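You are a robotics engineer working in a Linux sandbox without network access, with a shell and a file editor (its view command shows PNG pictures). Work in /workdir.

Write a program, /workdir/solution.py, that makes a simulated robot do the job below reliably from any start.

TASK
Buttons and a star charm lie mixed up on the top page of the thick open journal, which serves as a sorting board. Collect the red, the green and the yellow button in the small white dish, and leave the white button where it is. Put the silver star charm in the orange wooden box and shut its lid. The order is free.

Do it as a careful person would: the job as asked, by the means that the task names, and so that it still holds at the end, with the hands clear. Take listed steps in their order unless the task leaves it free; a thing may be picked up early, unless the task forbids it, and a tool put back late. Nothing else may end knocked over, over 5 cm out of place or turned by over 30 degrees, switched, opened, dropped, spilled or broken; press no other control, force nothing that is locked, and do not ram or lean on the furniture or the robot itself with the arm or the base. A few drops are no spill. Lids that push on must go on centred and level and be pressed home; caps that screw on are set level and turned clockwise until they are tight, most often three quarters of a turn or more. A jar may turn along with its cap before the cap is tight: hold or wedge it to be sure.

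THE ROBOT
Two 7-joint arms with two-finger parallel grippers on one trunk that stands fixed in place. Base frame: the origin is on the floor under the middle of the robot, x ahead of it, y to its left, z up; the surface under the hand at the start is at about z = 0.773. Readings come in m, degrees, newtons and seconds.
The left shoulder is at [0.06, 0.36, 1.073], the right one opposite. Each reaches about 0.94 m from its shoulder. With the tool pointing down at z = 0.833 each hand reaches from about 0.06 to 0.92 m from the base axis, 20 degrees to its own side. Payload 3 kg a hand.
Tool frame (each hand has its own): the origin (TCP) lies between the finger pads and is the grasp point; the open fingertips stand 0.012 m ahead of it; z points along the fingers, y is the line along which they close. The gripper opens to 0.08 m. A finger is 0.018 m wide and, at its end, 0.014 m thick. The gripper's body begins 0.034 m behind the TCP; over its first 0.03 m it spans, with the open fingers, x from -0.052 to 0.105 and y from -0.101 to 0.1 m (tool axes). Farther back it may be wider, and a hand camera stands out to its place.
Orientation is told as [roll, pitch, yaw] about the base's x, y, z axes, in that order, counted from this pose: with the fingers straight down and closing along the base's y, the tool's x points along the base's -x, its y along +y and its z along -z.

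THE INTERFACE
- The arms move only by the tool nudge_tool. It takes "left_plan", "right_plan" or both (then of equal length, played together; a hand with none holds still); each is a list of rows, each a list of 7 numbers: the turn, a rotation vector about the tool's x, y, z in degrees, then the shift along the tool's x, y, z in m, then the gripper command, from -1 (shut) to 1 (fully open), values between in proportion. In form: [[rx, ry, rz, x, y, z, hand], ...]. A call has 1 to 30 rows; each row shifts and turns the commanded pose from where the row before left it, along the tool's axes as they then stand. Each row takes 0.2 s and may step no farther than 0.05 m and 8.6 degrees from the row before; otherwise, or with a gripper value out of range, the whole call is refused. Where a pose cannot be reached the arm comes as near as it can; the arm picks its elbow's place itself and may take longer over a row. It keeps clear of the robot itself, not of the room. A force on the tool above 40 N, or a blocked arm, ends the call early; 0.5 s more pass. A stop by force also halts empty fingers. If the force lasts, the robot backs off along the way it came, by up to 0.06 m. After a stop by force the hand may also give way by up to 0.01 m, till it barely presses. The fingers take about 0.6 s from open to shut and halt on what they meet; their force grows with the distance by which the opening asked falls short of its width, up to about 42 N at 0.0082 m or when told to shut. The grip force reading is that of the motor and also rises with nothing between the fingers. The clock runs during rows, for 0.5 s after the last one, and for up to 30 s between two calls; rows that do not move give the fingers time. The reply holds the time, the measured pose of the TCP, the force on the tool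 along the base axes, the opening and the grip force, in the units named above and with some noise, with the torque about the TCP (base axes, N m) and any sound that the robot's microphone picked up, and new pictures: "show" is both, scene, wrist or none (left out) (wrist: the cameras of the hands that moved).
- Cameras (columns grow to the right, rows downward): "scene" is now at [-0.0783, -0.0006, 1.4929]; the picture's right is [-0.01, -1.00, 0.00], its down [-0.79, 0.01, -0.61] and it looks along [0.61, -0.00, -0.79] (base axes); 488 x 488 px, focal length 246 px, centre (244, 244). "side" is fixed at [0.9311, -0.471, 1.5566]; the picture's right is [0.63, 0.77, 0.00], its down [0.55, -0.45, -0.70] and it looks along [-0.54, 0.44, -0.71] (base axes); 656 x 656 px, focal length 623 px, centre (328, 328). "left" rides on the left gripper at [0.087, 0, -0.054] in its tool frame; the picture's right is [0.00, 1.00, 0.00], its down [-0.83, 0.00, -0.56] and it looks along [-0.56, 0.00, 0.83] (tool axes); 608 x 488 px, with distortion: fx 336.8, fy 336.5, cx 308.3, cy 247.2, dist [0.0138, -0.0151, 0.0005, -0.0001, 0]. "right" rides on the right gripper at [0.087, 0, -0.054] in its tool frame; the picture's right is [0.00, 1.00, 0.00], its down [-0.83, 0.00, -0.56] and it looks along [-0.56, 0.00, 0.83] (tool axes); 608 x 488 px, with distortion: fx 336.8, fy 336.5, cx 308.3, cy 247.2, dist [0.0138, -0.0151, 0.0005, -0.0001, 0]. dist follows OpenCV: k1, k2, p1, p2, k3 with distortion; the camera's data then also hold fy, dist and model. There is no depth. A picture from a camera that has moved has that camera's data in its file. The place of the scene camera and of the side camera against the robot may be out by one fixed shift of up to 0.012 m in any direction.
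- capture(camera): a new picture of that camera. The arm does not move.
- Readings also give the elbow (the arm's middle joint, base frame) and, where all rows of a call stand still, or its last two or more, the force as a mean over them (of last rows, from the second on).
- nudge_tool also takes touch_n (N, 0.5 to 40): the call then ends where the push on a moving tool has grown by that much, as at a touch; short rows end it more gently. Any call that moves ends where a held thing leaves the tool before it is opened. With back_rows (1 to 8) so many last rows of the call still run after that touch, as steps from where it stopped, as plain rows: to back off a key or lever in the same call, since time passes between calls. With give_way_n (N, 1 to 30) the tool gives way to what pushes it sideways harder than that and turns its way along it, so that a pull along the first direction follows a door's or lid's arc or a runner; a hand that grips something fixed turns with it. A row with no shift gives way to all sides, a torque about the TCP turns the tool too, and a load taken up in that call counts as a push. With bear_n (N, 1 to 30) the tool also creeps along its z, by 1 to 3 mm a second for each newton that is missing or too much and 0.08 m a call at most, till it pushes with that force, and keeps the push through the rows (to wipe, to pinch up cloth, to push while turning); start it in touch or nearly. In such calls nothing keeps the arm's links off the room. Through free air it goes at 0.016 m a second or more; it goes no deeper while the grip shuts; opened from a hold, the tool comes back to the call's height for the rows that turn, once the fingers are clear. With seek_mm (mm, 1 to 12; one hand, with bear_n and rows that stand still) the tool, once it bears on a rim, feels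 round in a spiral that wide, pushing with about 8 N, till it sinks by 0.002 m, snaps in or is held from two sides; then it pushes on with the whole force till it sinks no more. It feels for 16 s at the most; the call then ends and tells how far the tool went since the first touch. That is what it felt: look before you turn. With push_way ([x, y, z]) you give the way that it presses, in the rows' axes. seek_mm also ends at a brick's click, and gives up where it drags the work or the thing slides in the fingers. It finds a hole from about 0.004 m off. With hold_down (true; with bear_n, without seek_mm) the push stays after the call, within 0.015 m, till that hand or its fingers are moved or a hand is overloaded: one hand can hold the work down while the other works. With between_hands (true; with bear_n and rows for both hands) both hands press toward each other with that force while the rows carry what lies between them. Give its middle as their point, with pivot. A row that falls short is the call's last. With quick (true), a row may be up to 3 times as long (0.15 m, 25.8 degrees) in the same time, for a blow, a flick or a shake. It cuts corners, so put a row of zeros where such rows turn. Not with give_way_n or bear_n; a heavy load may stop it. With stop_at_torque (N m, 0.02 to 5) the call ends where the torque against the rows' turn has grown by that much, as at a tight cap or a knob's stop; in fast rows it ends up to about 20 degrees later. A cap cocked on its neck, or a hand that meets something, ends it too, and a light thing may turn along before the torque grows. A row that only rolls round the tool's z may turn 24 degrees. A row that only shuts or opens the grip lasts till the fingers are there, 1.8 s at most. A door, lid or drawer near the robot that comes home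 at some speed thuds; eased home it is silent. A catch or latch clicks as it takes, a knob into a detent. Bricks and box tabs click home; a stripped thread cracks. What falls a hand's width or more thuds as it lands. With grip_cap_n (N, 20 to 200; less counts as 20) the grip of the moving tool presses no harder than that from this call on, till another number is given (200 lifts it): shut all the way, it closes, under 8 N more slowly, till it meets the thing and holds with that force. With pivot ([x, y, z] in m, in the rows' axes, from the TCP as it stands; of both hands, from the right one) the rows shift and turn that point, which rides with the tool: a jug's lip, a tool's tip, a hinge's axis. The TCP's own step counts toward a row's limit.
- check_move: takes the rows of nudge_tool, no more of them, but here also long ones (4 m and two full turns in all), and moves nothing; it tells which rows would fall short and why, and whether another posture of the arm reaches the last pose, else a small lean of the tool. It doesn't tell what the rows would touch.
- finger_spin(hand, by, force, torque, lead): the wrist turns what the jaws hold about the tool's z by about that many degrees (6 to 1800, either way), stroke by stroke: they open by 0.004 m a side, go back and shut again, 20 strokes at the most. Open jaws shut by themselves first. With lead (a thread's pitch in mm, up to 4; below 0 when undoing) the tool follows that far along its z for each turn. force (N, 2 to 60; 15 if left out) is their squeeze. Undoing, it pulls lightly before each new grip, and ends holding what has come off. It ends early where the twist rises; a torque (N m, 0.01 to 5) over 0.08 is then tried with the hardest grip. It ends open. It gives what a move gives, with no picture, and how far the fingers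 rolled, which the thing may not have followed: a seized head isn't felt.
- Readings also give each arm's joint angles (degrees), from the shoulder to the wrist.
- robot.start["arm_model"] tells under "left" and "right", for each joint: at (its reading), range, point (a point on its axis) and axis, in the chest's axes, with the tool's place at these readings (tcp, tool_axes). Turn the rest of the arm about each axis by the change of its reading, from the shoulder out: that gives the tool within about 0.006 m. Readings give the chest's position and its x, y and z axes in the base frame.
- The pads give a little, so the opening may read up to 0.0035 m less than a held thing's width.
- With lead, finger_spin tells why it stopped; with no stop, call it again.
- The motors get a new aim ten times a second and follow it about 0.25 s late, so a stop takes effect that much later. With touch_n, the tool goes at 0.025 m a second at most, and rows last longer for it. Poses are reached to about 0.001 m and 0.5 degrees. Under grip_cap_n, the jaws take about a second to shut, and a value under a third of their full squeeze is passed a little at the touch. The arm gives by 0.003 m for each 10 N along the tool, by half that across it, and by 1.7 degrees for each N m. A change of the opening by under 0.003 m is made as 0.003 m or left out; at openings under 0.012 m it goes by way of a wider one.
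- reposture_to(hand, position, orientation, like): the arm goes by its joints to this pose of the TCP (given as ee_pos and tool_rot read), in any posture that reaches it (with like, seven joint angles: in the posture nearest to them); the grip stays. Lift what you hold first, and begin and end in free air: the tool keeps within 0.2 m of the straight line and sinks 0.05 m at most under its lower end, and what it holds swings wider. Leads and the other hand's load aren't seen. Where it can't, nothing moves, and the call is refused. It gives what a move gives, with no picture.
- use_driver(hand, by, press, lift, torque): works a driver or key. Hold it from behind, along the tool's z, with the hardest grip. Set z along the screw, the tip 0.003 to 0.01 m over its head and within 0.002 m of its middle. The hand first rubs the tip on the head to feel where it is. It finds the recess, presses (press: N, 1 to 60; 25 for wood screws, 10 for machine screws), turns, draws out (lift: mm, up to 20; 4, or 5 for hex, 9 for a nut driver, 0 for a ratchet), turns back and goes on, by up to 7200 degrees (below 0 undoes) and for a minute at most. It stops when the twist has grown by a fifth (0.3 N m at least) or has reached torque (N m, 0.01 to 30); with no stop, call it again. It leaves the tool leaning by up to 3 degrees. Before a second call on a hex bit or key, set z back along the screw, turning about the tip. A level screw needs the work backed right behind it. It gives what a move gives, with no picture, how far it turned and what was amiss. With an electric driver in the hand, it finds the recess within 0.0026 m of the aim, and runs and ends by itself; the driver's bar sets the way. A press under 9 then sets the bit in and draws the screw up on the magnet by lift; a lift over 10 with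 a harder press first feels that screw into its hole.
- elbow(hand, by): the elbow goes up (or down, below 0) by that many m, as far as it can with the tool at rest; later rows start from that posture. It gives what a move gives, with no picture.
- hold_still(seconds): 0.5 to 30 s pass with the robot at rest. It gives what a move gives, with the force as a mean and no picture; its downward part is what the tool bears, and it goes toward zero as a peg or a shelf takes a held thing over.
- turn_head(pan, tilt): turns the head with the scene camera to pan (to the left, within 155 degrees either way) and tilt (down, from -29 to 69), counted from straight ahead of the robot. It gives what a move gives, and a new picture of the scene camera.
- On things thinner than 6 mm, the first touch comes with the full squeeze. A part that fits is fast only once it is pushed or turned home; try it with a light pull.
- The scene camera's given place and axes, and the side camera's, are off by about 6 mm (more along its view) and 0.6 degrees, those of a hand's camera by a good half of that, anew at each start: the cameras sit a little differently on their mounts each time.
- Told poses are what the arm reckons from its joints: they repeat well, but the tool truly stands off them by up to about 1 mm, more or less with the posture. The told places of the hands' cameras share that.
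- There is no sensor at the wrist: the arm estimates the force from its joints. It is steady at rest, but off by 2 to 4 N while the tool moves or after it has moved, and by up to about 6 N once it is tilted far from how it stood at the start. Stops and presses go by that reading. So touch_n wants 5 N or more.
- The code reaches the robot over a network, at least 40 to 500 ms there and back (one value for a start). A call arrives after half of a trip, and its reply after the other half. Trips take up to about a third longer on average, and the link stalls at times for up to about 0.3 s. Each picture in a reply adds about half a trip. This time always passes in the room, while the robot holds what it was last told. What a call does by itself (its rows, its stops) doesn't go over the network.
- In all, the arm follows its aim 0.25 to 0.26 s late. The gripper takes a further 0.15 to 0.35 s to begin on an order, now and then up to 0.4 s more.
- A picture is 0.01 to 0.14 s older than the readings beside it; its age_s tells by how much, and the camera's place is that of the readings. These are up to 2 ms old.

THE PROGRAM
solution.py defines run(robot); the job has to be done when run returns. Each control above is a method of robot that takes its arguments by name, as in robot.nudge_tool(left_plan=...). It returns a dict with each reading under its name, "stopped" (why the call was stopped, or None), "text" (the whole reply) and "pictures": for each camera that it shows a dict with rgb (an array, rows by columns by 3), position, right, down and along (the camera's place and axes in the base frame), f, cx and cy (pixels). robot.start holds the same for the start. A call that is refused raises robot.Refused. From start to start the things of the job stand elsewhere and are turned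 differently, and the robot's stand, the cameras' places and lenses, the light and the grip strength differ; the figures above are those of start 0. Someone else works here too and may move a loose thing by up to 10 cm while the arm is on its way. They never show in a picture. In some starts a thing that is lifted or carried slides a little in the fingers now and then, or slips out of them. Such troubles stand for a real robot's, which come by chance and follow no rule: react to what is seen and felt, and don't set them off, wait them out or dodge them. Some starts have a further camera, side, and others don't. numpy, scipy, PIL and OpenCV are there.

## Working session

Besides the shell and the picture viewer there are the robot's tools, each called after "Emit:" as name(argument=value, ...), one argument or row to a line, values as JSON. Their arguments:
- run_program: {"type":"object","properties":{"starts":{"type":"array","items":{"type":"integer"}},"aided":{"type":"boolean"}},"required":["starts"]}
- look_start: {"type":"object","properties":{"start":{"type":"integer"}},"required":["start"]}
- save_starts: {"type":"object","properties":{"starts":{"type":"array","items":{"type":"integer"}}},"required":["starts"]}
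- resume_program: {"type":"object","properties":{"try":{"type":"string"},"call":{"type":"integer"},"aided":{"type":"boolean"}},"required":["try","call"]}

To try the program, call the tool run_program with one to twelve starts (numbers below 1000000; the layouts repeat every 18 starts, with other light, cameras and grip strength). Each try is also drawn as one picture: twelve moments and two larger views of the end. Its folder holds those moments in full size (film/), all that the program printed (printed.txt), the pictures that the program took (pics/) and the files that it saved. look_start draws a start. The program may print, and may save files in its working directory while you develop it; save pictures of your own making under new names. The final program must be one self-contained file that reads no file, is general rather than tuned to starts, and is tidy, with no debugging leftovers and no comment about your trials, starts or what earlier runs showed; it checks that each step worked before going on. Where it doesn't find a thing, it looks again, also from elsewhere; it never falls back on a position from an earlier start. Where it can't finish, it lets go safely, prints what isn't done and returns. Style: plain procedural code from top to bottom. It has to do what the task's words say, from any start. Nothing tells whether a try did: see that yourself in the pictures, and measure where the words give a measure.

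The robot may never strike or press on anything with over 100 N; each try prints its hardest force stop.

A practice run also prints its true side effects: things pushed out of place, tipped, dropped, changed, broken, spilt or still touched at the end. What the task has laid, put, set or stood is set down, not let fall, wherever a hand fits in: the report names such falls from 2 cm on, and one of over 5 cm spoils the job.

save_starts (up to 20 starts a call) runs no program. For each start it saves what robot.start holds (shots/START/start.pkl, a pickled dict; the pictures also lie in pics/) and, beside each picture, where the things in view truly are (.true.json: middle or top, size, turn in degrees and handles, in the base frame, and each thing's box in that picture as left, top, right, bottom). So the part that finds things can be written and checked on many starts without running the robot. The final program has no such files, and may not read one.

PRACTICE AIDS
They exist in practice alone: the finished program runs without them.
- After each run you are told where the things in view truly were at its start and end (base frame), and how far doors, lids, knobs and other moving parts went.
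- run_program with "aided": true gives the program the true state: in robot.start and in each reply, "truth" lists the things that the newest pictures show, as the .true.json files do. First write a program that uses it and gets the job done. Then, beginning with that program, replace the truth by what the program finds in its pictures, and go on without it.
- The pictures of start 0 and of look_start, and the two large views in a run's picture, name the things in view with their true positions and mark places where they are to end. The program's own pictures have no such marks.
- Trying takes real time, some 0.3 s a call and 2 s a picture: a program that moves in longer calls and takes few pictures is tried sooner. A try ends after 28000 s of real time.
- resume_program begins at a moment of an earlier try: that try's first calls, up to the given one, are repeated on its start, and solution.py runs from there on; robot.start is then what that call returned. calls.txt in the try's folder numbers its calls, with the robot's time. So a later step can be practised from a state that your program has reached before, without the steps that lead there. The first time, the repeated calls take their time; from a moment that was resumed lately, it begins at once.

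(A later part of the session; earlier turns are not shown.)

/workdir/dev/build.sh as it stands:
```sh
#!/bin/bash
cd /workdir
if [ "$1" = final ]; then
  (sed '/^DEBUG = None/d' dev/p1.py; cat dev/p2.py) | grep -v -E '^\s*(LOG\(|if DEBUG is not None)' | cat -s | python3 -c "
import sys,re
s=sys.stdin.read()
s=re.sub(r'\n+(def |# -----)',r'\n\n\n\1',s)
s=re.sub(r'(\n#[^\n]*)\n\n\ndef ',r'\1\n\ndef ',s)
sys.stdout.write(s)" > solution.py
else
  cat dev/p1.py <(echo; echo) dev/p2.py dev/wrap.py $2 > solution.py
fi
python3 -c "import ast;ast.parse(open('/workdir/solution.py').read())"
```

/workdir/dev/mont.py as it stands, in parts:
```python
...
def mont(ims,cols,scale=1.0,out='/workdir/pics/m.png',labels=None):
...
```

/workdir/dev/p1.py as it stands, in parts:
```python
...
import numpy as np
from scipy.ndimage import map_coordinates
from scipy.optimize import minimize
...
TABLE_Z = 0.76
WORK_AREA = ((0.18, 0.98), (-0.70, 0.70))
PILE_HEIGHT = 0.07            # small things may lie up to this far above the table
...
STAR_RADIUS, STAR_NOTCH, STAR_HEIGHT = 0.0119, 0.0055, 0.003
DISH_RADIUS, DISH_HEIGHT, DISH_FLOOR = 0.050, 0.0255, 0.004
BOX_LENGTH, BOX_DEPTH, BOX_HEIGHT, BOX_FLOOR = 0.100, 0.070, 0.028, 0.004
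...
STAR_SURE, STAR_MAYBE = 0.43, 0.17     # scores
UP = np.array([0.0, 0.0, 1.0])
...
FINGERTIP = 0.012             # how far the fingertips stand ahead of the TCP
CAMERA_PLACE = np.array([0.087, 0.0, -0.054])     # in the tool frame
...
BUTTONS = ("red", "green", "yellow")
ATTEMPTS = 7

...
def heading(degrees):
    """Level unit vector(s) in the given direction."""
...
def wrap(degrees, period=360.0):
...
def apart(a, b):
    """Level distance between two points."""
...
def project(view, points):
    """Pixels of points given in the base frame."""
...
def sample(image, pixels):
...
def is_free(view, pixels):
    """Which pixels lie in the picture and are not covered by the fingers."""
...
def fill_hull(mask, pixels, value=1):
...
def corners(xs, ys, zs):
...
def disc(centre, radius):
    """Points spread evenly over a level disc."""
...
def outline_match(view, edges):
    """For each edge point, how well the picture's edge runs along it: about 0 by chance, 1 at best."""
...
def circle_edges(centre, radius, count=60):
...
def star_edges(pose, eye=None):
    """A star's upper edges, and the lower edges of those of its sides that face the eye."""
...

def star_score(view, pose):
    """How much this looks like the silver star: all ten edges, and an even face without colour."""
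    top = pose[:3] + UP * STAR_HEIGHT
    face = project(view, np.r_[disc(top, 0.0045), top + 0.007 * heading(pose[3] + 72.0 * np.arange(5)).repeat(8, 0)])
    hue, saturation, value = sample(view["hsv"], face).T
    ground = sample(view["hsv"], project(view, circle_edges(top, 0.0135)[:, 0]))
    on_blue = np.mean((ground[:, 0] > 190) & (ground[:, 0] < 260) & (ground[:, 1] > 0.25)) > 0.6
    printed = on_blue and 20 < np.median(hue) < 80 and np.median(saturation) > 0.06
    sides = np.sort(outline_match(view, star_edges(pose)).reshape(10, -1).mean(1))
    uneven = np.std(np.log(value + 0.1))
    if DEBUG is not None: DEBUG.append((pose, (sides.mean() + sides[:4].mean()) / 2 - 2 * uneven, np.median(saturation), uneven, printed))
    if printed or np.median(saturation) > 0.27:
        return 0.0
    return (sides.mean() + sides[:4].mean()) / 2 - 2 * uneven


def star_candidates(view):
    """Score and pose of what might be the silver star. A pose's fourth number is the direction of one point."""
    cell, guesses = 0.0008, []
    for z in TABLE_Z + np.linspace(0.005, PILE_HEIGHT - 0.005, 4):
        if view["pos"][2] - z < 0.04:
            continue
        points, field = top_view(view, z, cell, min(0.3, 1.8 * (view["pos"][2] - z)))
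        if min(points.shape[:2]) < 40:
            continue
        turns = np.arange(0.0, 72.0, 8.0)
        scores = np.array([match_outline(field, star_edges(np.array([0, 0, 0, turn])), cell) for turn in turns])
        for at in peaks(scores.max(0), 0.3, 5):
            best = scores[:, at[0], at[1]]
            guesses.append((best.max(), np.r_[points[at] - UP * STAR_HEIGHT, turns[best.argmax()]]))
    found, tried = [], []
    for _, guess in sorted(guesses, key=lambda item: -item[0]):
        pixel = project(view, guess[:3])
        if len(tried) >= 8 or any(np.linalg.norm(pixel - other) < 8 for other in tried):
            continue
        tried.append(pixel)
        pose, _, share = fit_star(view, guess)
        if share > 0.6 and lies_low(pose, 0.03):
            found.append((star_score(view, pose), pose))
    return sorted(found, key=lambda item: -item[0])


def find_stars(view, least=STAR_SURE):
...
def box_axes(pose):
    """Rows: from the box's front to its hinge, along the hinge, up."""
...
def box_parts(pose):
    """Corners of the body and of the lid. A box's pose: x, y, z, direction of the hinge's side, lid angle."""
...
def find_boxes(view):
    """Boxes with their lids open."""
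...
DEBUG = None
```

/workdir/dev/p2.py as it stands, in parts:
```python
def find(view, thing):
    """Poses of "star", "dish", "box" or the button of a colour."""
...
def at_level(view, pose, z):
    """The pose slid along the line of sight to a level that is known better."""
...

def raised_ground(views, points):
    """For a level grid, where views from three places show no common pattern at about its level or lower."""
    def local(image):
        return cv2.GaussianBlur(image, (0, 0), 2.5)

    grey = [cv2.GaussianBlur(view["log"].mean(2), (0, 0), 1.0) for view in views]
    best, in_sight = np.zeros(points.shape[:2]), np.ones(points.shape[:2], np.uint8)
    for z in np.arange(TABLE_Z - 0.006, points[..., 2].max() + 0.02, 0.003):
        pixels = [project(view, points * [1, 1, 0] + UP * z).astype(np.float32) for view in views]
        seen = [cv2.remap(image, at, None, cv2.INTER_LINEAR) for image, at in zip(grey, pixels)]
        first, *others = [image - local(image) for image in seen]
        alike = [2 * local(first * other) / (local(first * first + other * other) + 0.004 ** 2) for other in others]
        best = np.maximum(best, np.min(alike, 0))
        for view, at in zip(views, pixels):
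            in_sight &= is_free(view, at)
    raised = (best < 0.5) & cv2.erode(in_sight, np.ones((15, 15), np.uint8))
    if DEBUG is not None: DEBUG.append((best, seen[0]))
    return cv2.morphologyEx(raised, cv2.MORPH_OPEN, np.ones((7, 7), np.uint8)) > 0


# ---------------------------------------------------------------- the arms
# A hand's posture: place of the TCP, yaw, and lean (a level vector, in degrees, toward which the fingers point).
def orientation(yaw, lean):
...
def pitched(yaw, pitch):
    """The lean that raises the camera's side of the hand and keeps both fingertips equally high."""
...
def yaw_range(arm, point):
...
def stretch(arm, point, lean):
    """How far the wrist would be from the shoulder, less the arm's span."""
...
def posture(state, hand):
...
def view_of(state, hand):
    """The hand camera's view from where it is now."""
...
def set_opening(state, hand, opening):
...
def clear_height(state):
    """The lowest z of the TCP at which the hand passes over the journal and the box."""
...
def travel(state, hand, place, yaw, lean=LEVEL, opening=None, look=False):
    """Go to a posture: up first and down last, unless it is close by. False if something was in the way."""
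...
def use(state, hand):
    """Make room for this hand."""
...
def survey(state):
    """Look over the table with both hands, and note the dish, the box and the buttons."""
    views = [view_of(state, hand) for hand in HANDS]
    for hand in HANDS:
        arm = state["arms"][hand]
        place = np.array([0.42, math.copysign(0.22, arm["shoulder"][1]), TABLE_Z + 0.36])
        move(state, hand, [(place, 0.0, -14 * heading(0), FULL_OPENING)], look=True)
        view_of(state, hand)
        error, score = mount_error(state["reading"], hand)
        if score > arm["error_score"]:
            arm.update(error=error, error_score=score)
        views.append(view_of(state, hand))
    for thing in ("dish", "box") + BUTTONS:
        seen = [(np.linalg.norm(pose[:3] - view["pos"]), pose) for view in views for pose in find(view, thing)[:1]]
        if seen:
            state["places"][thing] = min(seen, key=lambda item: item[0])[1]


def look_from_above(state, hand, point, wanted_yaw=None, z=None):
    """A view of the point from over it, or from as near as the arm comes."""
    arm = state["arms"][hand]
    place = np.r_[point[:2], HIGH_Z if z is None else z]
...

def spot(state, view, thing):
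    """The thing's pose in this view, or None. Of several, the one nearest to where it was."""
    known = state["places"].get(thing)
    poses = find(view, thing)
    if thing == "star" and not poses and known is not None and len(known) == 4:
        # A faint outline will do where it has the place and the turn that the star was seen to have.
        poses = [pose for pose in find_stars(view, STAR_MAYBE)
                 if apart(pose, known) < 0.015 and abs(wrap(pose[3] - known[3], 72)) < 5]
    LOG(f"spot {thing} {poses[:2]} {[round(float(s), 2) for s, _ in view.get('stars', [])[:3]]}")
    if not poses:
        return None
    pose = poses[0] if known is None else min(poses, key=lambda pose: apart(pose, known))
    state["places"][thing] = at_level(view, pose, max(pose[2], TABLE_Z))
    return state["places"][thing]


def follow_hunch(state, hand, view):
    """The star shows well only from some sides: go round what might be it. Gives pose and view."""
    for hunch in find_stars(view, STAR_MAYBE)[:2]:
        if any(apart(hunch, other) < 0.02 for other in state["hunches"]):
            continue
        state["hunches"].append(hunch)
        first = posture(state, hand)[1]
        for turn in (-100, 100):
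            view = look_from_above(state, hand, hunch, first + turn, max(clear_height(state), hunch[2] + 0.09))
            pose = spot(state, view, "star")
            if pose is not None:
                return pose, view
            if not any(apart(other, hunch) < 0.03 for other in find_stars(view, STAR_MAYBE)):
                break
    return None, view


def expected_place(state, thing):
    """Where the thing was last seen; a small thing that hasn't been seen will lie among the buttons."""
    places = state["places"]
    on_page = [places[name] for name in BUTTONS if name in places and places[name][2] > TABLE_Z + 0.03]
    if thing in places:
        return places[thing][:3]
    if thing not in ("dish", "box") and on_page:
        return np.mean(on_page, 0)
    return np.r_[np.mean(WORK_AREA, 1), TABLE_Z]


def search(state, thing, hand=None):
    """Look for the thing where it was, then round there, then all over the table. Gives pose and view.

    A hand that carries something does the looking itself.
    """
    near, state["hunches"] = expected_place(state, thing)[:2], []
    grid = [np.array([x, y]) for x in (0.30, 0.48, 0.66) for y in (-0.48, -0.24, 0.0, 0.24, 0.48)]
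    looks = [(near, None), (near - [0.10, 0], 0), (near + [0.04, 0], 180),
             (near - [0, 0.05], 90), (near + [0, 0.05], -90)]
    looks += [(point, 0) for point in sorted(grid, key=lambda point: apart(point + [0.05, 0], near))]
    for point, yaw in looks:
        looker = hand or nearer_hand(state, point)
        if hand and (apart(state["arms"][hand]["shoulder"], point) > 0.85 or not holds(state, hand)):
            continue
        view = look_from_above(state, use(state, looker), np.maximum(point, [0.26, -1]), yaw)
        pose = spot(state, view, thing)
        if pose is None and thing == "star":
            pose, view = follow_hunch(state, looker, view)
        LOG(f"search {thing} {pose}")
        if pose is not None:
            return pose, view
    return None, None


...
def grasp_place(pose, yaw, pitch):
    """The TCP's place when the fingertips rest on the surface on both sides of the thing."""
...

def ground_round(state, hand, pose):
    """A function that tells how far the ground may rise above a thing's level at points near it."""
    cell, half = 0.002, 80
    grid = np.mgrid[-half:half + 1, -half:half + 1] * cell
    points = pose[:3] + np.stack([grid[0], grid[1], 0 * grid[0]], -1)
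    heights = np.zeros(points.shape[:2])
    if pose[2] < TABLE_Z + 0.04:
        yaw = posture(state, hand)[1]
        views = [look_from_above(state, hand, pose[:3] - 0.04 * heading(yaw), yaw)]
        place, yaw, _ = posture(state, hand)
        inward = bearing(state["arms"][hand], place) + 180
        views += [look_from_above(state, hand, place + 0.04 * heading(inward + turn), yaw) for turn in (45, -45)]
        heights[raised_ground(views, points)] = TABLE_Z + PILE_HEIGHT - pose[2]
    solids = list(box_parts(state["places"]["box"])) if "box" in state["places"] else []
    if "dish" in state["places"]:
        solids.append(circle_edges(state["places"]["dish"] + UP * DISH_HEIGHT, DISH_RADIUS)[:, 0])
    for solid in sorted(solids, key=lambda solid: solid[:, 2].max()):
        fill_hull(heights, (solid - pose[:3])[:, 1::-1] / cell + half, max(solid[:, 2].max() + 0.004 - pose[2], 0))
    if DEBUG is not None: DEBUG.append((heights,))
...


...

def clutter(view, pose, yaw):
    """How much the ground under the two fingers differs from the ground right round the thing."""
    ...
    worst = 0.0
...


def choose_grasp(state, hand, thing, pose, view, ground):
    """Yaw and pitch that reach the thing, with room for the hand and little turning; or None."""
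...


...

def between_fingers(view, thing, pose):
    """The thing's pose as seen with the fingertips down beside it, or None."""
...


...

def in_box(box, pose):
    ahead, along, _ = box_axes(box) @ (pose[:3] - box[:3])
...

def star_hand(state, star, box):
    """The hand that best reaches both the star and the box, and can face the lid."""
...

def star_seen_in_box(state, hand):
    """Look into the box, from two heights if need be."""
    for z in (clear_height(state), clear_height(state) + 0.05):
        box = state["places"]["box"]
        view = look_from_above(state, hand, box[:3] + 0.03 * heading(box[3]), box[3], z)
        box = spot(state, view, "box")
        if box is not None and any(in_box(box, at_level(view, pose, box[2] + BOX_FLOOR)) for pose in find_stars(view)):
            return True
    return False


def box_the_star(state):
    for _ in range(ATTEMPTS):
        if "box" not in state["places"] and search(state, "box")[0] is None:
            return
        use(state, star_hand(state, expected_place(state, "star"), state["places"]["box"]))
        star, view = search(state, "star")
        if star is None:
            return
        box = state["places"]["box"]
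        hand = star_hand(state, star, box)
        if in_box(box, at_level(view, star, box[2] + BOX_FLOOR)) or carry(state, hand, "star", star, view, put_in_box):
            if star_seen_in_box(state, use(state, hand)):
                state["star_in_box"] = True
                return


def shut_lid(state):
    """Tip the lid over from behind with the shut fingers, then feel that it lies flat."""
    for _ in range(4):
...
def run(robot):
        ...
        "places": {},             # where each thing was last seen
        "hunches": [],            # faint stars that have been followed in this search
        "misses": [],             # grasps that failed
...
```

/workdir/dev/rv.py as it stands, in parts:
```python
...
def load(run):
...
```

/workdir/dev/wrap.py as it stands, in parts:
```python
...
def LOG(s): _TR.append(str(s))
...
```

```bash
cd /workdir; python3 - <<'E'
p=open('dev/p1.py').read()
old=p[p.index('def star_score'):p.index('def star_candidates')]
new='''def star_score(view, pose):
    """How much this looks like the silver star: all ten edges, and an even face without colour."""
    top = pose[:3] + UP * STAR_HEIGHT
    face = project(view, np.r_[disc(top, 0.0045), top + 0.007 * heading(pose[3] + 72.0 * np.arange(5)).repeat(8, 0)])
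    colours = sample(view["hsv"], face)
    hue, saturation, value = np.median(colours, 0)
    ground = sample(view["hsv"], project(view, circle_edges(top, 0.0135)[:, 0]))
    on_blue = np.mean((ground[:, 0] > 190) & (ground[:, 0] < 260) & (ground[:, 1] > 0.25)) > 0.6
    printed = on_blue and 20 < hue < 80 and saturation > 0.06
    sides = np.sort(outline_match(view, star_edges(pose)).reshape(10, -1).mean(1))
    score = (sides.mean() + sides[:4].mean()) / 2 - 2 * np.std(np.log(colours[:, 2] + 0.1))
    if DEBUG is not None: DEBUG.append((pose, score, saturation, value, printed))
    return 0.0 if printed or saturation > 0.27 else score


def glares(view, pose):
    """Whether a star is so bright that any metal would look like silver."""
    return np.median(sample(view["hsv"][..., 2], project(view, disc(pose[:3] + UP * STAR_HEIGHT, 0.0045)))) > 0.9


'''
p=p.replace(old,new)
open('dev/p1.py','w').write(p)

p=open('dev/p2.py').read()
old=p[p.index('def raised_ground'):p.index('# ---------------------------------------------------------------- the arms')]
new='''def ground_levels(views, points):
    """For a grid of places, the level near the table's at which views from three places show the same pattern.

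    Where there is none, the ground counts as high; where it is out of sight, as level with the table.
    """
    def local(image):
        return cv2.GaussianBlur(image, (0, 0), 2.5)

    grey = [cv2.GaussianBlur(view["log"].mean(2), (0, 0), 1.0) for view in views]
    sweep, matches, in_sight = TABLE_Z + np.arange(-0.008, 0.032, 0.002), [], np.ones(points.shape[:2], np.uint8)
    for z in sweep:
        pixels = [project(view, points * [1, 1, 0] + UP * z).astype(np.float32) for view in views]
        seen = [cv2.remap(image, at, None, cv2.INTER_LINEAR) for image, at in zip(grey, pixels)]
        first, *others = [image - local(image) for image in seen]
        alike = [2 * local(first * other) / (local(first * first + other * other) + 0.004 ** 2) for other in others]
        matches.append(np.min(alike, 0))
        for view, at in zip(views, pixels):
            in_sight &= is_free(view, at)
    levels = np.where(np.max(matches, 0) > 0.5, sweep[np.argmax(matches, 0)], TABLE_Z + PILE_HEIGHT)
    levels[cv2.erode(in_sight, np.ones((11, 11), np.uint8)) == 0] = TABLE_Z
    return median_filter(levels, 7)


def in_box(box, view, pose):
    """Whether a thing seen in this view lies on the floor of the box."""
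    ahead, along, _ = box_axes(box) @ (at_level(view, pose, box[2] + BOX_FLOOR)[:3] - box[:3])
    return abs(ahead) < BOX_DEPTH / 2 - 0.008 and abs(along) < BOX_LENGTH / 2 - 0.008


'''
p=p.replace(old,new)

# survey / spot / expected_place
p=p.replace('''            state["places"][thing] = min(seen, key=lambda item: item[0])[1]

''','''            state["places"][thing] = min(seen, key=lambda item: item[0])[1]
    buttons = [state["places"][colour] for colour in BUTTONS if colour in state["places"]]
    if buttons:
        state["page"] = np.median(buttons, 0)

''')
old=p[p.index('def spot('):p.index('def follow_hunch')]
new='''def spot(state, view, thing):
    """The thing's pose in this view, or None. Of several, the one nearest to where it was."""
    known = state["places"].get(thing)
    poses = find(view, thing)
    if thing == "star" and not poses and known is not None and len(known) == 4:
        # A faint outline will do where it has the place and the turn that the star was seen to have.
        poses = [pose for pose in find_stars(view, STAR_MAYBE)
                 if apart(pose, known) < 0.015 and abs(wrap(pose[3] - known[3], 72)) < 5]
    if thing == "star" and any(glares(view, pose) for pose in poses):
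        # The box holds stars of other metals.
        boxes = find_boxes(view) or [state["places"]["box"]]
        poses = [pose for pose in poses if not (glares(view, pose) and in_box(boxes[0], view, pose))]
    LOG(f"spot {thing} {poses[:2]} {[round(float(s), 2) for s, _ in view.get('stars', [])[:3]]}")
    if not poses:
        return None
    pose = poses[0] if known is None else min(poses, key=lambda pose: apart(pose, known))
    state["places"][thing] = at_level(view, pose, max(pose[2], TABLE_Z))
    return state["places"][thing]


'''
p=p.replace(old,new)
old=p[p.index('def expected_place'):p.index('def search')]
new='''def expected_place(state, thing):
    """Where the thing was last seen, or else the page."""
    return state["places"].get(thing, state["page"])[:3]


'''
p=p.replace(old,new)

old=p[p.index('def ground_round'):p.index('def clutter')]
new='''def ground_round(state, hand, thing, pose, view):
    """Map the ground near a thing. Gives pose, view, whether its level was measured, and the ground's z by place."""
    cell, half, measured = 0.002, 80, False
    grid = np.mgrid[-half:half + 1, -half:half + 1] * cell
    middle = pose[:3]
    levels = np.full(grid[0].shape, TABLE_Z)

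    def ground(points):
        return sample(levels, np.round((points - middle)[:, 1::-1] / cell + half))

    if pose[2] < TABLE_Z + 0.04:
        # It lies beside the journal. Looking toward the page, none of the ground is hidden.
        toward = math.degrees(math.atan2(*(state["page"] - middle)[1::-1]))
        views = [look_from_above(state, hand, middle + 0.01 * heading(toward), toward)]
        place, yaw, _ = posture(state, hand)
        views += [look_from_above(state, hand, place - 0.04 * heading(yaw + turn), yaw) for turn in (45, -45)]
        for other in views:
            seen = spot(state, other, thing)
            if seen is not None:
                pose, view = seen, other
                break
        levels = ground_levels(views, middle + np.stack([grid[0], grid[1], 0 * grid[0]], -1))
        level = np.percentile(ground(disc(pose[:3], 0.014)), 40)
        LOG(f"ground level {level:.4f} pose {pose}")
        measured = level < TABLE_Z + 0.028 and apart(pose, middle) < 0.04
        if measured:
            pose = state["places"][thing] = at_level(view, pose, level)
        levels[(levels < level + 0.005) | (not measured)] = 0
    solids = list(box_parts(state["places"]["box"])) if "box" in state["places"] else []
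    if "dish" in state["places"]:
        solids.append(circle_edges(state["places"]["dish"] + UP * DISH_HEIGHT, DISH_RADIUS)[:, 0])
    for solid in sorted(solids, key=lambda solid: solid[:, 2].max()):
        fill_hull(levels, (solid - middle)[:, 1::-1] / cell + half, solid[:, 2].max() + 0.004)
    if DEBUG is not None: DEBUG.append((levels,))
    return pose, view, measured, ground


def obstruction(ground, pose, yaw, pitch):
    """How much the ground is in the way of the fingers, the hand's body and the camera's line of sight."""
    place, axes = grasp_place(pose, yaw, pitch), orientation(yaw, pitched(yaw, pitch))
    fingers = np.r_[corners((-0.01, 0, 0.01), (-0.033, -0.025, -0.017, 0.017, 0.025, 0.033), (FINGERTIP,)),
                    corners((-0.013, 0.013), (-0.045, -0.025, 0.025, 0.045), (-0.02,))]
    body = corners(np.linspace(-0.052, 0.105, 14), np.linspace(-0.1, 0.1, 17), (-0.034,))
    sight = np.linspace(pose[:3], place + UP * 0.03 + axes @ CAMERA_PLACE, 20)[3:]
    total = 0.0
    for weight, points in ((1.5, place + fingers @ axes.T), (1.0, place + body @ axes.T), (0.2, sight)):
        depth = np.clip((ground(points) - points[:, 2] - 0.001) / 0.012, 0, 1)
        total += weight * math.sqrt(np.mean(depth ** 2))
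    return total


'''
p=p.replace(old,new)

old=p[p.index('def choose_grasp'):p.index('def between_fingers')]
new='''def star_misfit(pose, yaw):
    """The star is held best with one point against one pad and the two opposite points against the other."""
    return wrap(pose[3] + 90 - yaw, 36)


def choose_grasp(state, hand, thing, pose, view, ground):
    """Yaw and pitch that reach the thing, with room for the hand and little turning; or None."""
    arm = state["arms"][hand]
    low, high = yaw_range(arm, pose)
    now = posture(state, hand)[1]
    first = pose[3] + 90 if thing == "star" else now
    misses = [(y, p) for place, y, p in state["misses"] if apart(pose, place) < 0.015]
    options = []
    for yaw in np.arange(low + (first - low) % 9, high, 9):
        turning = abs(yaw - now) / 200 + 4 * clutter(view, pose, yaw)
        if thing == "star":
            turning += abs(star_misfit(pose, yaw)) / 9
        for pitch in range(-18, 31, 3):
            if stretch(arm, pose[:3] + UP * FINGERTIP, pitched(yaw, pitch)) < -0.013:
                failed = sum(int(abs(wrap(yaw - y, 180)) < 25) + (abs(wrap(yaw - y)) < 25 and abs(pitch - p) < 9)
                             for y, p in misses)
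                cost = turning + abs(pitch) / 10 + 12 * obstruction(ground, pose, yaw, pitch) + 1.5 * failed
                options.append((cost, yaw, pitch))
    LOG(f"grasp {np.array(min(options, default=0))}")
    return min(options)[1:] if options else None


def close_in(state, hand, thing, pose, view):
    """Bring the open fingers just over the thing, looking at each step. Gives pose, view, yaw and pitch."""
    pose, view, measured, ground = ground_round(state, hand, thing, pose, view)
    first, height = pose, 0.075
    for _ in range(6):
        grasp = choose_grasp(state, hand, thing, pose, view, ground)
        if grasp is None:
            return None
        yaw, pitch = grasp
        arrived = travel(state, hand, grasp_place(pose, yaw, pitch) + UP * height, yaw, pitched(yaw, pitch),
                         OPENING, look=True)
        closer = view_of(state, hand)
        seen = spot(state, closer, thing)
        if not arrived or seen is None and not measured:
            state["misses"].append((pose, yaw, pitch))
            return None
        steady = True     # a thing whose level was measured may be hidden or hard to see from here
        if seen is not None:
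            level = at_level(closer, seen, pose[2])
            steady = apart(level, pose) < 0.012 and (measured or abs(seen[2] - pose[2]) < 0.02)
            pose, view = level if measured else seen, closer
        if np.linalg.norm(pose[:3] - first[:3]) > 0.04:
            return None
        if steady and height < 0.05:
            if thing == "star" and abs(star_misfit(pose, yaw)) < 5:
                yaw += star_misfit(pose, yaw)
            return pose, view, yaw, pitch
        height = 0.03 if steady else 0.075
    return None


'''
p=p.replace(old,new)

old=p[p.index('def in_box(box, pose)'):p.index('def star_hand')]
p=p.replace(old,'')
old=p[p.index('def star_seen_in_box'):p.index('def shut_lid')]
new='''def star_seen_in_box(state, hand):
    """Look whether the star lies where it was set down, from two heights if need be."""
    for z in (clear_height(state), clear_height(state) + 0.05):
        box = state["places"]["box"]
        view = look_from_above(state, hand, box[:3] + 0.03 * heading(box[3]), box[3], z)
        box = spot(state, view, "box")
        if box is not None and any(apart(pose, state["places"]["star"]) < 0.016 and in_box(box, view, pose)
                                   for pose in find_stars(view)):
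            return True
    return False


def box_the_star(state):
    for _ in range(ATTEMPTS):
        if "box" not in state["places"] and search(state, "box")[0] is None:
            return
        use(state, star_hand(state, expected_place(state, "star"), state["places"]["box"]))
        star, view = search(state, "star")
        if star is None:
            return
        spot(state, view, "box")
        box = state["places"]["box"]
        hand = star_hand(state, star, box)
        if in_box(box, view, star) or carry(state, hand, "star", star, view, put_in_box) and star_seen_in_box(state, hand):
            state["star_in_box"] = True
            return


'''
p=p.replace(old,new)
p=p.replace('''        "hunches": [], ''','''        "page": np.r_[np.mean(WORK_AREA, 1), TABLE_Z],     # the table's middle, till the buttons are seen
        "hunches": [], ''')
open('dev/p2.py','w').write(p)
E
sed -i 's/^from scipy.ndimage import map_coordinates/from scipy.ndimage import map_coordinates, median_filter/; s/^ATTEMPTS = 7/ATTEMPTS = 9/' dev/p1.py
cat > dev/drop3.py <<'E'


# ---- dev: drop the star again and again between its first place and the box; stop before the lid
_carry=carry; NDROP=4; ATTEMPTS=16
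def _truth(state):
    t=[x for x in (state['reading'].get('truth') or []) if 'star charm' in str(x.get('name',x.get('thing','')))]
    return [np.round(x['centre'],4).tolist() for x in t]
def carry(state, hand, thing, pose, view, put):
    if '_rng' not in state:
        state['_rng']=np.random.default_rng(SEED+int(np.asarray(state['robot'].start['pictures']['scene']['rgb']).sum())%100000); state['_n']=0; state['_org']=pose[:3].copy()
    def dropper(state,hand):
        state['_n']+=1; arm=state['arms'][hand]; at=state['_org']
        goal=state['places']['box'][:3]; way=(goal-at)[:2]; L=np.linalg.norm(way)
        d=state['_rng'].uniform(0.055,min(L-0.02,DMAX))
        p=np.r_[at[:2]+way/L*d+state['_rng'].normal(0,0.012,2),clear_height(state)]
        travel(state,hand,p,np.clip(posture(state,hand)[1],*yaw_range(arm,p)))
        set_opening(state,hand,0.03); set_opening(state,hand,0.0)
        LOG(f'DROPPED {thing} at {p} d {d:.3f}')
        return put(state,hand)
    return _carry(state,hand,thing,pose,view,put if state['_n']>=NDROP else dropper)
def collect_buttons(state): pass
def shut_lid(state): pass
SEED=1; DMAX=0.14
E
dev/build.sh dev dev/drop3.py; python3 - <<'E'
import json,glob
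t=json.load(open(sorted(glob.glob('/workdir/shots/0/pics/*.true.json'))[0])); print(str(t)[:400])
E
```

```text
{'time_s': 0.0, 'things': [{'name': 'star charm', 'centre': [0.67, 0.038, 0.824], 'size': [0.022, 0.023, 0.003], 'yaw': -90.0, 'tilt': 0, 'foot_top_z': [0.822, 0.825], 'box': [33, 277, 61, 297]}, {'name': 'wooden trinket box', 'centre': [0.483, 0.262, 0.774], 'size': [0.1, 0.07, 0.028], 'yaw': -169.0, 'tilt': 0, 'foot_top_z': [0.76, 0.788], 'box': [210, -4, 333, 135]}, {'name': 'trinket box lid', 
```

Emit:
run_program(
  starts=[1,2,10,7],
  aided=true,
)

```text
start 1: the program ran to its end; ended at 835 s after 202 calls; force stops 0; side effects: journal insert1 was changed; picture: runs/011_start1/film.png
truly, at the start (base frame, m): star charm middle [0.62, -0.012, 0.824], turned -90.0 degrees; wooden trinket box middle [0.294, 0.159, 0.774], turned 138.0 degrees; trinket box lid middle [0.26, 0.122, 0.821], turned to 110.0 degrees (shut 0.0, open 110.0); button middle [0.617, -0.074, 0.824], turned -90.0 degrees; trinket dish middle [0.349, -0.025, 0.773], turned -139.0 degrees; button middle [0.674, -0.058, 0.824], turned -90.0 degrees; button middle [0.732, -0.042, 0.824], turned -90.0 degrees; seahorse chipboard shape middle [0.56, -0.151, 0.775], turned -90.0 degrees; lighthouse chipboard shape middle [0.562, -0.18, 0.775], turned -90.0 degrees; sailing boat chipboard shape middle [0.548, -0.217, 0.775], turned -90.0 degrees; eraser middle [0.52, 0.35, 0.766], turned -70.0 degrees; kelp chipboard shape middle [0.55, -0.261, 0.775], turned -90.0 degrees; jellyfish chipboard shape middle [0.655, -0.158, 0.775], turned -90.0 degrees; first journal insert middle [0.664, -0.023, 0.817], turned to -0.0 degrees (shut 0.0, open 180.0);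 journal cover middle [0.636, 0.09, 0.81], turned to 190.0 degrees (shut 0.0, open 190.0); chipboard backing board middle [0.667, -0.202, 0.773], turned -90.0 degrees
truly, at the end (base frame, m): star charm middle [0.531, 0.054, 0.774], turned -67.0 degrees; wooden trinket box middle [0.294, 0.159, 0.774], turned 138.0 degrees; trinket box lid middle [0.26, 0.122, 0.821], turned to 110.0 degrees (shut 0.0, open 110.0); button middle [0.616, -0.065, 0.843], turned -89.0 degrees; trinket dish middle [0.349, -0.025, 0.773], turned -139.0 degrees; button middle [0.673, -0.049, 0.843], turned -89.0 degrees; button middle [0.731, -0.031, 0.843], turned -90.0 degrees; glue cap middle [0.662, -0.46, 0.935], turned 162.0 degrees; kelp sticker middle [0.543, -0.404, 0.774], its own corners [[0.529, -0.375, 0.774], [0.529, -0.432, 0.774], [0.557, -0.432, 0.774], [0.557, -0.375, 0.774]], 100% lying open; blank hang tag middle [0.535, 0.48, 0.761], turned -88.0 degrees; eraser middle [0.52, 0.35, 0.766], turned -70.0 degrees; fair winds sticker middle [0.576, -0.404, 0.774], its own corners [[0.564, -0.375, 0.774], [0.563, -0.432, 0.774], [0.588, -0.432, 0.774], [0.588, -0.375, 0.774]], 100% lying open; glue bottle middle [0.662, -0.46, 0.858], turned 162.0 degrees; bone folder middle [0.55, -0.621, 0.776], turned -78.0 degrees; starfish sticker middle [0.571, -0.342, 0.774], its own corners [[0.551, -0.316, 0.774], [0.551, -0.368, 0.774], [0.601, -0.368, 0.774], [0.601, -0.316, 0.774]], 100% lying open; herring sticker middle [0.62, -0.405, 0.774], its own corners [[0.596, -0.377, 0.774], [0.596, -0.433, 0.774], [0.644, -0.433, 0.774], [0.644, -0.377, 0.774]], 100% lying open
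truly, parts that move: trinket box lid turns from 0 (shut) to 110 (open) degrees: 110 at the start, 110 to 110 on the way, 110 at the end; first journal insert turns from 0 (shut) to 180 (open) degrees: -0 at the start, -0 to 12.5 on the way, 12.5 at the end; journal cover turns from 0 (shut) to 190 (open) degrees: 190 at the start, 190 to 190 on the way, 190 at the end; second journal insert turns from 0 (shut) to 175 (open) degrees: -0 at the start, -0 to -0 on the way, -0 at the end; third journal insert turns from 0 (shut) to 160 (open) degrees: -0 at the start, -0 to -0 on the way, -0 at the end
Not done: the red button is not in the dish; the green button is not in the dish; the yellow button is not in the dish; the star is not in the box; the lid is not shut.

start 2: the program ran to its end; ended at 316 s after 76 calls; force stops 0; side effects: none; picture: runs/011_start2/film.png
truly, at the start (base frame, m): star charm middle [0.67, -0.012, 0.824], turned -90.0 degrees; wooden trinket box middle [0.498, 0.031, 0.774], turned 101.0 degrees; trinket box lid middle [0.449, 0.021, 0.821], turned to 110.0 degrees (shut 0.0, open 110.0); button middle [0.667, -0.074, 0.824], turned -90.0 degrees; trinket dish middle [0.445, -0.223, 0.773], turned 74.0 degrees; button middle [0.724, -0.058, 0.824], turned -90.0 degrees; button middle [0.782, -0.042, 0.824], turned -90.0 degrees; journal cover middle [0.686, 0.09, 0.81], turned to 190.0 degrees (shut 0.0, open 190.0); star charm middle [0.499, 0.061, 0.765], turned 150.0 degrees; star charm middle [0.511, 0.005, 0.765], turned 110.0 degrees; eraser middle [0.57, 0.35, 0.766], turned -70.0 degrees; kelp chipboard shape middle [0.6, -0.261, 0.775], turned -90.0 degrees; sailing boat chipboard shape middle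 [0.598, -0.217, 0.775], turned -90.0 degrees; button middle [0.747, 0.01, 0.824], turned -90.0 degrees; first journal insert middle [0.714, -0.023, 0.817], turned to -0.0 degrees (shut 0.0, open 180.0); starfish sticker middle [0.621, -0.342, 0.774], its own corners [[0.601, -0.316, 0.774], [0.601, -0.368, 0.774], [0.651, -0.368, 0.774], [0.651, -0.316, 0.774]], 100% lying open
truly, at the end (base frame, m): star charm middle [0.538, 0.057, 0.768], turned 83.0 degrees; wooden trinket box middle [0.498, 0.031, 0.774], turned 101.0 degrees; trinket box lid middle [0.449, 0.021, 0.821], turned to 110.0 degrees (shut 0.0, open 110.0); button middle [0.667, -0.074, 0.824], turned -90.0 degrees; trinket dish middle [0.445, -0.223, 0.773], turned 74.0 degrees; button middle [0.724, -0.058, 0.824], turned -90.0 degrees; button middle [0.782, -0.042, 0.824], turned -90.0 degrees; glue cap middle [0.712, -0.46, 0.935], turned 162.0 degrees; blank hang tag middle [0.585, 0.48, 0.761], turned -88.0 degrees; kelp sticker middle [0.593, -0.404, 0.774], its own corners [[0.579, -0.375, 0.774], [0.579, -0.432, 0.774], [0.607, -0.432, 0.774], [0.607, -0.375, 0.774]], 100% lying open; eraser middle [0.57, 0.35, 0.766], turned -70.0 degrees; fair winds sticker middle [0.626, -0.404, 0.774], its own corners [[0.614, -0.375, 0.774], [0.613, -0.432, 0.774], [0.638, -0.432, 0.774], [0.638, -0.375, 0.774]], 100% lying open; bone folder middle [0.6, -0.621, 0.776], turned -78.0 degrees; starfish sticker middle [0.621, -0.342, 0.774], its own corners [[0.601, -0.316, 0.774], [0.601, -0.368, 0.774], [0.651, -0.368, 0.774], [0.651, -0.316, 0.774]], 100% lying open; glue bottle middle [0.712, -0.46, 0.858], turned 162.0 degrees; herring sticker middle [0.67, -0.405, 0.774], its own corners [[0.646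, -0.377, 0.774], [0.646, -0.433, 0.774], [0.694, -0.433, 0.774], [0.694, -0.377, 0.774]], 100% lying open
truly, parts that move: trinket box lid turns from 0 (shut) to 110 (open) degrees: 110 at the start, 110 to 110 on the way, 110 at the end; journal cover turns from 0 (shut) to 190 (open) degrees: 190 at the start, 190 to 190 on the way, 190 at the end; first journal insert turns from 0 (shut) to 180 (open) degrees: -0 at the start, -0 to -0 on the way, -0 at the end; second journal insert turns from 0 (shut) to 175 (open) degrees: -0 at the start, -0 to -0 on the way, -0 at the end; third journal insert turns from 0 (shut) to 160 (open) degrees: -0 at the start, -0 to -0 on the way, -0 at the end
Not done: the red button is not in the dish; the green button is not in the dish; the yellow button is not in the dish; the star is not in the box; the lid is not shut.

start 10: the program ran to its end; ended at 483 s after 113 calls; force stops 0; side effects: glue bottle tipped; glue bottle was pushed out of place; picture: runs/011_start10/film.png
truly, at the start (base frame, m): star charm middle [0.62, -0.062, 0.824], turned -90.0 degrees; wooden trinket box middle [0.425, 0.032, 0.774], turned 81.0 degrees; trinket box lid middle [0.376, 0.04, 0.821], turned to 110.0 degrees (shut 0.0, open 110.0); button middle [0.617, -0.124, 0.824], turned -90.0 degrees; trinket dish middle [0.439, -0.098, 0.773], turned -176.0 degrees; button middle [0.674, -0.108, 0.824], turned -90.0 degrees; button middle [0.732, -0.092, 0.824], turned -90.0 degrees; eraser middle [0.52, 0.3, 0.766], turned -70.0 degrees; journal cover middle [0.636, 0.04, 0.81], turned to 190.0 degrees (shut 0.0, open 190.0); glue cap middle [0.662, -0.51, 0.935], turned 162.0 degrees; ink pad lid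 middle [0.8, 0.33, 0.777], turned -90.0 degrees; ink pad middle [0.8, 0.33, 0.769], turned -90.0 degrees; blank hang tag middle [0.615, 0.43, 0.761], turned -94.0 degrees; sailing boat chipboard shape middle [0.548, -0.267, 0.775], turned -90.0 degrees; blank hang tag middle [0.69, 0.43, 0.761], turned -87.0 degrees; lighthouse chipboard shape middle [0.562, -0.23, 0.775], turned -90.0 degrees
truly, at the end (base frame, m): star charm middle [0.547, 0.074, 0.774], turned -70.0 degrees; wooden trinket box middle [0.425, 0.032, 0.774], turned 81.0 degrees; trinket box lid middle [0.376, 0.04, 0.821], turned to 110.0 degrees (shut 0.0, open 110.0); button middle [0.618, -0.124, 0.824], turned -90.0 degrees; trinket dish middle [0.439, -0.098, 0.773], turned -176.0 degrees; button middle [0.675, -0.108, 0.824], turned -90.0 degrees; button middle [0.733, -0.092, 0.824], turned -90.0 degrees; kelp sticker middle [0.543, -0.454, 0.774], its own corners [[0.529, -0.425, 0.774], [0.529, -0.482, 0.774], [0.557, -0.482, 0.774], [0.557, -0.425, 0.774]], 100% lying open; blank hang tag middle [0.535, 0.43, 0.761], turned -88.0 degrees; fair winds sticker middle [0.576, -0.454, 0.774], its own corners [[0.564, -0.425, 0.774], [0.564, -0.482, 0.774], [0.588, -0.482, 0.774], [0.588, -0.425, 0.774]], 100% lying open; starfish sticker middle [0.571, -0.392, 0.774], its own corners [[0.551, -0.366, 0.774], [0.551, -0.418, 0.774], [0.601, -0.418, 0.774], [0.601, -0.366, 0.774]], 100% lying open; eraser middle [0.52, 0.3, 0.766], turned -70.0 degrees; kelp chipboard shape middle [0.55, -0.311, 0.775], turned -90.0 degrees; herring sticker middle [0.62, -0.455, 0.774], its own corners [[0.596, -0.427, 0.774], [0.596, -0.483, 0.774], [0.644, -0.483, 0.774], [0.644, -0.427, 0.774]], 100%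 lying open; bone folder middle [0.55, -0.671, 0.776], turned -78.0 degrees; blank hang tag middle [0.615, 0.43, 0.761], turned -94.0 degrees
truly, parts that move: trinket box lid turns from 0 (shut) to 110 (open) degrees: 110 at the start, 110 to 110 on the way, 110 at the end; journal cover turns from 0 (shut) to 190 (open) degrees: 190 at the start, 190 to 190 on the way, 190 at the end; first journal insert turns from 0 (shut) to 180 (open) degrees: -0 at the start, -0 to 6.6 on the way, -0 at the end; second journal insert turns from 0 (shut) to 175 (open) degrees: -0 at the start, -0 to -0 on the way, -0 at the end; third journal insert turns from 0 (shut) to 160 (open) degrees: -0 at the start, -0 to -0 on the way, -0 at the end
Not done: the red button is not in the dish; the green button is not in the dish; the yellow button is not in the dish; the star is not in the box; the lid is not shut.

start 7: the program ran to its end; ended at 818 s after 237 calls; force stops 0; side effects: none; picture: runs/011_start7/film.png
truly, at the start (base frame, m): star charm middle [0.67, -0.012, 0.824], turned -90.0 degrees; wooden trinket box middle [0.344, 0.13, 0.774], turned -40.0 degrees; trinket box lid middle [0.376, 0.168, 0.821], turned to 110.0 degrees (shut 0.0, open 110.0); button middle [0.667, -0.074, 0.824], turned -90.0 degrees; trinket dish middle [0.358, -0.259, 0.773], turned 29.0 degrees; button middle [0.724, -0.058, 0.824], turned -90.0 degrees; button middle [0.782, -0.042, 0.824], turned -90.0 degrees; sailing boat chipboard shape middle [0.598, -0.217, 0.775], turned -90.0 degrees; lighthouse chipboard shape middle [0.612, -0.18, 0.775], turned -90.0 degrees; kelp chipboard shape middle [0.6, -0.261, 0.775], turned -90.0 degrees; seahorse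 chipboard shape middle [0.61, -0.151, 0.775], turned -90.0 degrees; glue cap middle [0.712, -0.46, 0.935], turned 162.0 degrees; chipboard backing board middle [0.717, -0.202, 0.773], turned -90.0 degrees; jellyfish chipboard shape middle [0.705, -0.158, 0.775], turned -90.0 degrees; starfish sticker middle [0.621, -0.342, 0.774], its own corners [[0.601, -0.316, 0.774], [0.601, -0.368, 0.774], [0.651, -0.368, 0.774], [0.651, -0.316, 0.774]], 100% lying open; sea picture sheet middle [0.729, -0.269, 0.775], its own corners [[0.609, -0.189, 0.775], [0.64, -0.382, 0.774], [0.846, -0.346, 0.774], [0.817, -0.159, 0.775]], 100% lying open
truly, at the end (base frame, m): star charm middle [0.591, -0.038, 0.774], turned 57.0 degrees; wooden trinket box middle [0.344, 0.13, 0.774], turned -40.0 degrees; trinket box lid middle [0.376, 0.168, 0.821], turned to 110.0 degrees (shut 0.0, open 110.0); button middle [0.665, -0.051, 0.824], turned -92.0 degrees; trinket dish middle [0.358, -0.259, 0.773], turned 29.0 degrees; button middle [0.721, -0.03, 0.824], turned -94.0 degrees; button middle [0.77, 0.037, 0.824], turned -88.0 degrees; glue cap middle [0.712, -0.46, 0.935], turned 162.0 degrees; blank hang tag middle [0.585, 0.48, 0.761], turned -88.0 degrees; kelp sticker middle [0.593, -0.404, 0.774], its own corners [[0.579, -0.375, 0.774], [0.579, -0.432, 0.774], [0.607, -0.432, 0.774], [0.607, -0.375, 0.774]], 100% lying open; eraser middle [0.57, 0.35, 0.766], turned -70.0 degrees; fair winds sticker middle [0.626, -0.404, 0.774], its own corners [[0.614, -0.375, 0.774], [0.613, -0.432, 0.774], [0.638, -0.432, 0.774], [0.638, -0.375, 0.774]], 100% lying open; bone folder middle [0.6, -0.621, 0.776], turned -78.0 degrees; starfish sticker middle [0.621, -0.342, 0.774], its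 own corners [[0.601, -0.316, 0.774], [0.601, -0.368, 0.774], [0.651, -0.368, 0.774], [0.651, -0.316, 0.774]], 100% lying open; glue bottle middle [0.712, -0.46, 0.858], turned 162.0 degrees; blank hang tag middle [0.665, 0.48, 0.761], turned -94.0 degrees
truly, parts that move: trinket box lid turns from 0 (shut) to 110 (open) degrees: 110 at the start, 110 to 110 on the way, 110 at the end; journal cover turns from 0 (shut) to 190 (open) degrees: 190 at the start, 190 to 190 on the way, 190 at the end; first journal insert turns from 0 (shut) to 180 (open) degrees: -0 at the start, -0 to 12.5 on the way, -0 at the end; second journal insert turns from 0 (shut) to 175 (open) degrees: -0 at the start, -0 to -0 on the way, -0 at the end; third journal insert turns from 0 (shut) to 160 (open) degrees: -0 at the start, -0 to -0 on the way, -0 at the end
Not done: the red button is not in the dish; the green button is not in the dish; the yellow button is not in the dish; the star is not in the box; the lid is not shut.
```

```bash
cd /workdir; cat > dev/dr.sh <<'E'
#!/bin/bash
# one line per drop: what happened until the next grip
for f in /workdir/runs/$1*/trace.txt; do echo "== $f"; awk '/^  \[/{n=$1; if($0~/held thing/) printf " SLIP"; if($0~/thud/ && !drop) printf " thud"; next}
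/^DROPPED/{printf "\n%s DROP %s", n,$2; drop=0; next}
/^search .* None/{printf "."; next}
/^search/{gsub(/[\[\]]/,""); printf " found%s(%.3f %.3f)",n,$3,$4; next}
/^ground level/{printf " lv%.3f",$3; next}
/^grasp/{gsub(/[\[\]]/,""); g=sprintf("c%.1f y%.0f p%.0f",$2,$3,$4); next}
/^touch/{printf " t[r%s %s]",$4,substr($6,1,1); next}
/^pick .* failed/{printf " FAIL%s{%s}",n,g; next}
/^grip/{printf " grip%s{%s}",$2,g; next}
/^put .* True/{printf " PUT"; next}
END{print ""}' $f; done
E
chmod +x dev/dr.sh; dev/dr.sh 011
```

```text
== /workdir/runs/011_start1/trace.txt
 found[4](0.621 -0.010) FAIL[6]{c0.7 y-36 p0} found[9](0.690 -0.030) t[r-1.7 F] grip0.0203{c1.0 y-108 p0}
[19] DROP star........... found[42](0.532 0.056) lv0.774 FAIL[48]{c4.4 y23 p-6}... found[59](0.533 0.063) lv0.774 FAIL[65]{c5.9 y-157 p12}... found[72](0.533 0.064) lv0.774 FAIL[78]{c8.6 y23 p-9} found[81](0.535 0.057) lv0.774 FAIL[88]{c10.7 y17 p-18} found[91](0.536 0.057) lv0.776 FAIL[98]{c8.1 y-4 p3} found[101](0.536 0.055) lv0.776 FAIL[108]{c9.3 y-184 p3}... found[116](0.534 0.064) lv0.774 FAIL[122]{c10.3 y-157 p21}... found[129](0.534 0.064) lv0.774 FAIL[136]{c11.8 y-4 p-9} found[139](0.537 0.055) lv0.776 FAIL[145]{c14.6 y50 p-3} found[148](0.535 0.060) lv0.774 FAIL[155]{c13.0 y-157 p30}. found[160](0.532 0.054) lv0.774 FAIL[166]{c14.9 y-157 p3}. found[173](0.530 0.051) lv0.776 FAIL[179]{c14.3 y-130 p3} found[182](0.528 0.053) lv0.776 FAIL[189]{c15.1 y-184 p30} found[192](0.525 0.056) lv0.776 FAIL[199]{c16.9 y-30 p-3}
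== /workdir/runs/011_start10/trace.txt
 found[5](0.621 -0.060) t[r-0.6 T] grip0.0198{c0.7 y-36 p0}
[14] DROP star. found[19](0.525 -0.064) lv0.774 t[r-0.7 T] grip0.0201{c2.6 y25 p0}
[32] DROP star... found[39](0.585 -0.023) FAIL[44]{c2.7 y100 p0} thud found[47](0.569 -0.010) FAIL[51]{c1.3 y61 p0} thud found[54](0.572 -0.014) t[r2.2 F] grip0.0{c2.3 y-46 p0} FAIL[60]{c2.3 y-46 p0} thud.............. thud......
== /workdir/runs/011_start2/trace.txt
 found[5](0.671 -0.011) t[r-0.5 T] grip0.0205{c0.8 y-36 p0} thud
[14] DROP star found[17](0.563 0.006) lv0.776 t[r-3.1 F] t[r0.0 F] grip0.0205{c2.5 y180 p6} thud
[34] DROP star....................
== /workdir/runs/011_start7/trace.txt
 found[5](0.671 -0.008) t[r-0.9 T] t[r0.2 F] grip0.0204{c1.0 y-36 p0}
[17] DROP star........ found[35](0.594 0.010) lv0.774 t[r4.3 F] t[r-0.3 F] grip0.0{c8.2 y15 p3} FAIL[47]{c8.2 y15 p3}. found[52](0.594 0.009) lv0.774 FAIL[58]{c6.5 y5 p-6} found[61](0.597 0.013) lv0.774 FAIL[67]{c7.6 y-167 p9}. found[72](0.595 0.007) lv0.774 FAIL[78]{c8.5 y-166 p18}... found[85](0.597 0.020) lv0.774 thud FAIL[92]{c12.4 y41 p-9} found[95](0.591 0.009) lv0.774 FAIL[101]{c8.3 y-201 p24}. found[105](0.587 0.012) lv0.776 thud FAIL[114]{c10.5 y-139 p9}... found[121](0.597 0.020) lv0.776 FAIL[127]{c7.6 y-22 p-6} found[130](0.598 0.011) lv0.778 FAIL[138]{c9.3 y-211 p9} found[141](0.592 0.017) lv0.778 thud t[r-1.0 F] grip0.0{c9.9 y-139 p27} FAIL[150]{c9.9 y-139 p27}... found[157](0.597 0.020) lv0.774 FAIL[163]{c11.0 y5 p-15} found[166](0.599 0.013) lv0.778 thud FAIL[173]{c11.8 y41 p0} found[176](0.590 0.009) lv0.776 t[r-2.4 F] grip0.0204{c11.7 y-175 p6}
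[189] DROP star....... found[204](0.621 0.034) thud t[r-1.6 T] t[r-0.1 T] grip0.0204{c2.5 y-68 p0} thud
[217] DROP star found[219](0.563 0.035) lv0.776 t[r-2.3 F] t[r0.0 F] grip0.0204{c2.8 y3 p0}
[235] DROP star
```

```bash
cd /workdir; grep -n -B6 -A3 thud runs/011_start10/trace.txt | tail -12 | sed -E 's/array//g; s/ +/ /g' | cut -c1-150; echo; sed -n '/\[4[2-8]\]/p' runs/011_start1/trace.txt | sed -E 's/ +/ /g' | cut -c1-130; python3 - <<'E'
import sys; sys.path.insert(0,'dev')
from rv import *
ims=[];L=[]
for run,ids in (('runs/011_start1',(42,43,47,48,64,65)),('runs/011_start10',(39,43,44)),('runs/011_start2',(35,36,37)),('runs/011_start7',(35,36,43,58))):
    R=load(run)
    for i in ids:
        while not R[i].get('pictures'): i+=1
        p=list(R[i]['pictures'].values())[0]; ims.append(np.ascontiguousarray(p['rgb'][...,::-1])); L.append(f'{run[-7:]} {i}')
mont(ims,4,0.62,labels=L)
E
```

```text
127-spot star [] [0.21, 0.04, 0.0]
--
200- [97] nudge left n15 t411.2 [0.3002, 0.2395, 0.9794] [-0.2, 0.0, -0.2] w0.0363 PIC 
201-spot star [] [0.0, 0.0, -0.06]
202-search star None
203- [98] nudge left n8 t415.5 [0.3588, 0.4808, 1.0741] [-0.3, 0.0, 0.2] w0.0363 
204- [99] nudge right n6 t417.4 [0.4802, -0.48, 0.9808] [0.2, -0.3, 0.1] w0.036 PIC 
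205-spot star [] [0.28, 0.23, 0.2]
206: [100] nudge right n16 t423.4 [0.6989, -0.498, 0.8894] [-0.2, -0.5, -99.8] w0.036 PIC ['heard: thud'] 
207-spot star [] [0.2, 0.06, 0.0]
208-search star None
209- [101] nudge right n17 t429.6 [0.6589, -0.4804, 0.9795] [0.5, -0.3, 0.0] w0.036 PIC 

 [42] nudge left n16 t203.1 [0.5089, 0.0093, 0.9078] [0.3, -0.2, -99.9] w0.036 PIC 
 [43] nudge left n11 t208.9 [0.5399, 0.0495, 0.9803] [0.0, -0.2, -37.9] w0.036 PIC 
 [44] nudge left n4 t210.8 [0.5001, 0.0445, 0.98] [0.1, 0.4, -37.9] w0.036 PIC 
 [45] nudge left n4 t212.7 [0.5347, 0.0895, 0.9801] [-0.2, 0.0, -38.0] w0.036 PIC 
 [46] nudge left n9 t218.5 [0.5328, 0.0557, 0.8895] [0.1, -6.3, 23.8] w0.036 
 [47] nudge left n8 t221.0 [0.5326, 0.0554, 0.862] [-0.4, -6.1, 23.0] w0.036 PIC 
 [48] nudge left n12 t226.0 [0.5327, 0.0554, 0.8261] [-0.5, -6.0, 23.1] w0.0358 PIC stopped in row 11 (left hand): the force on th
```

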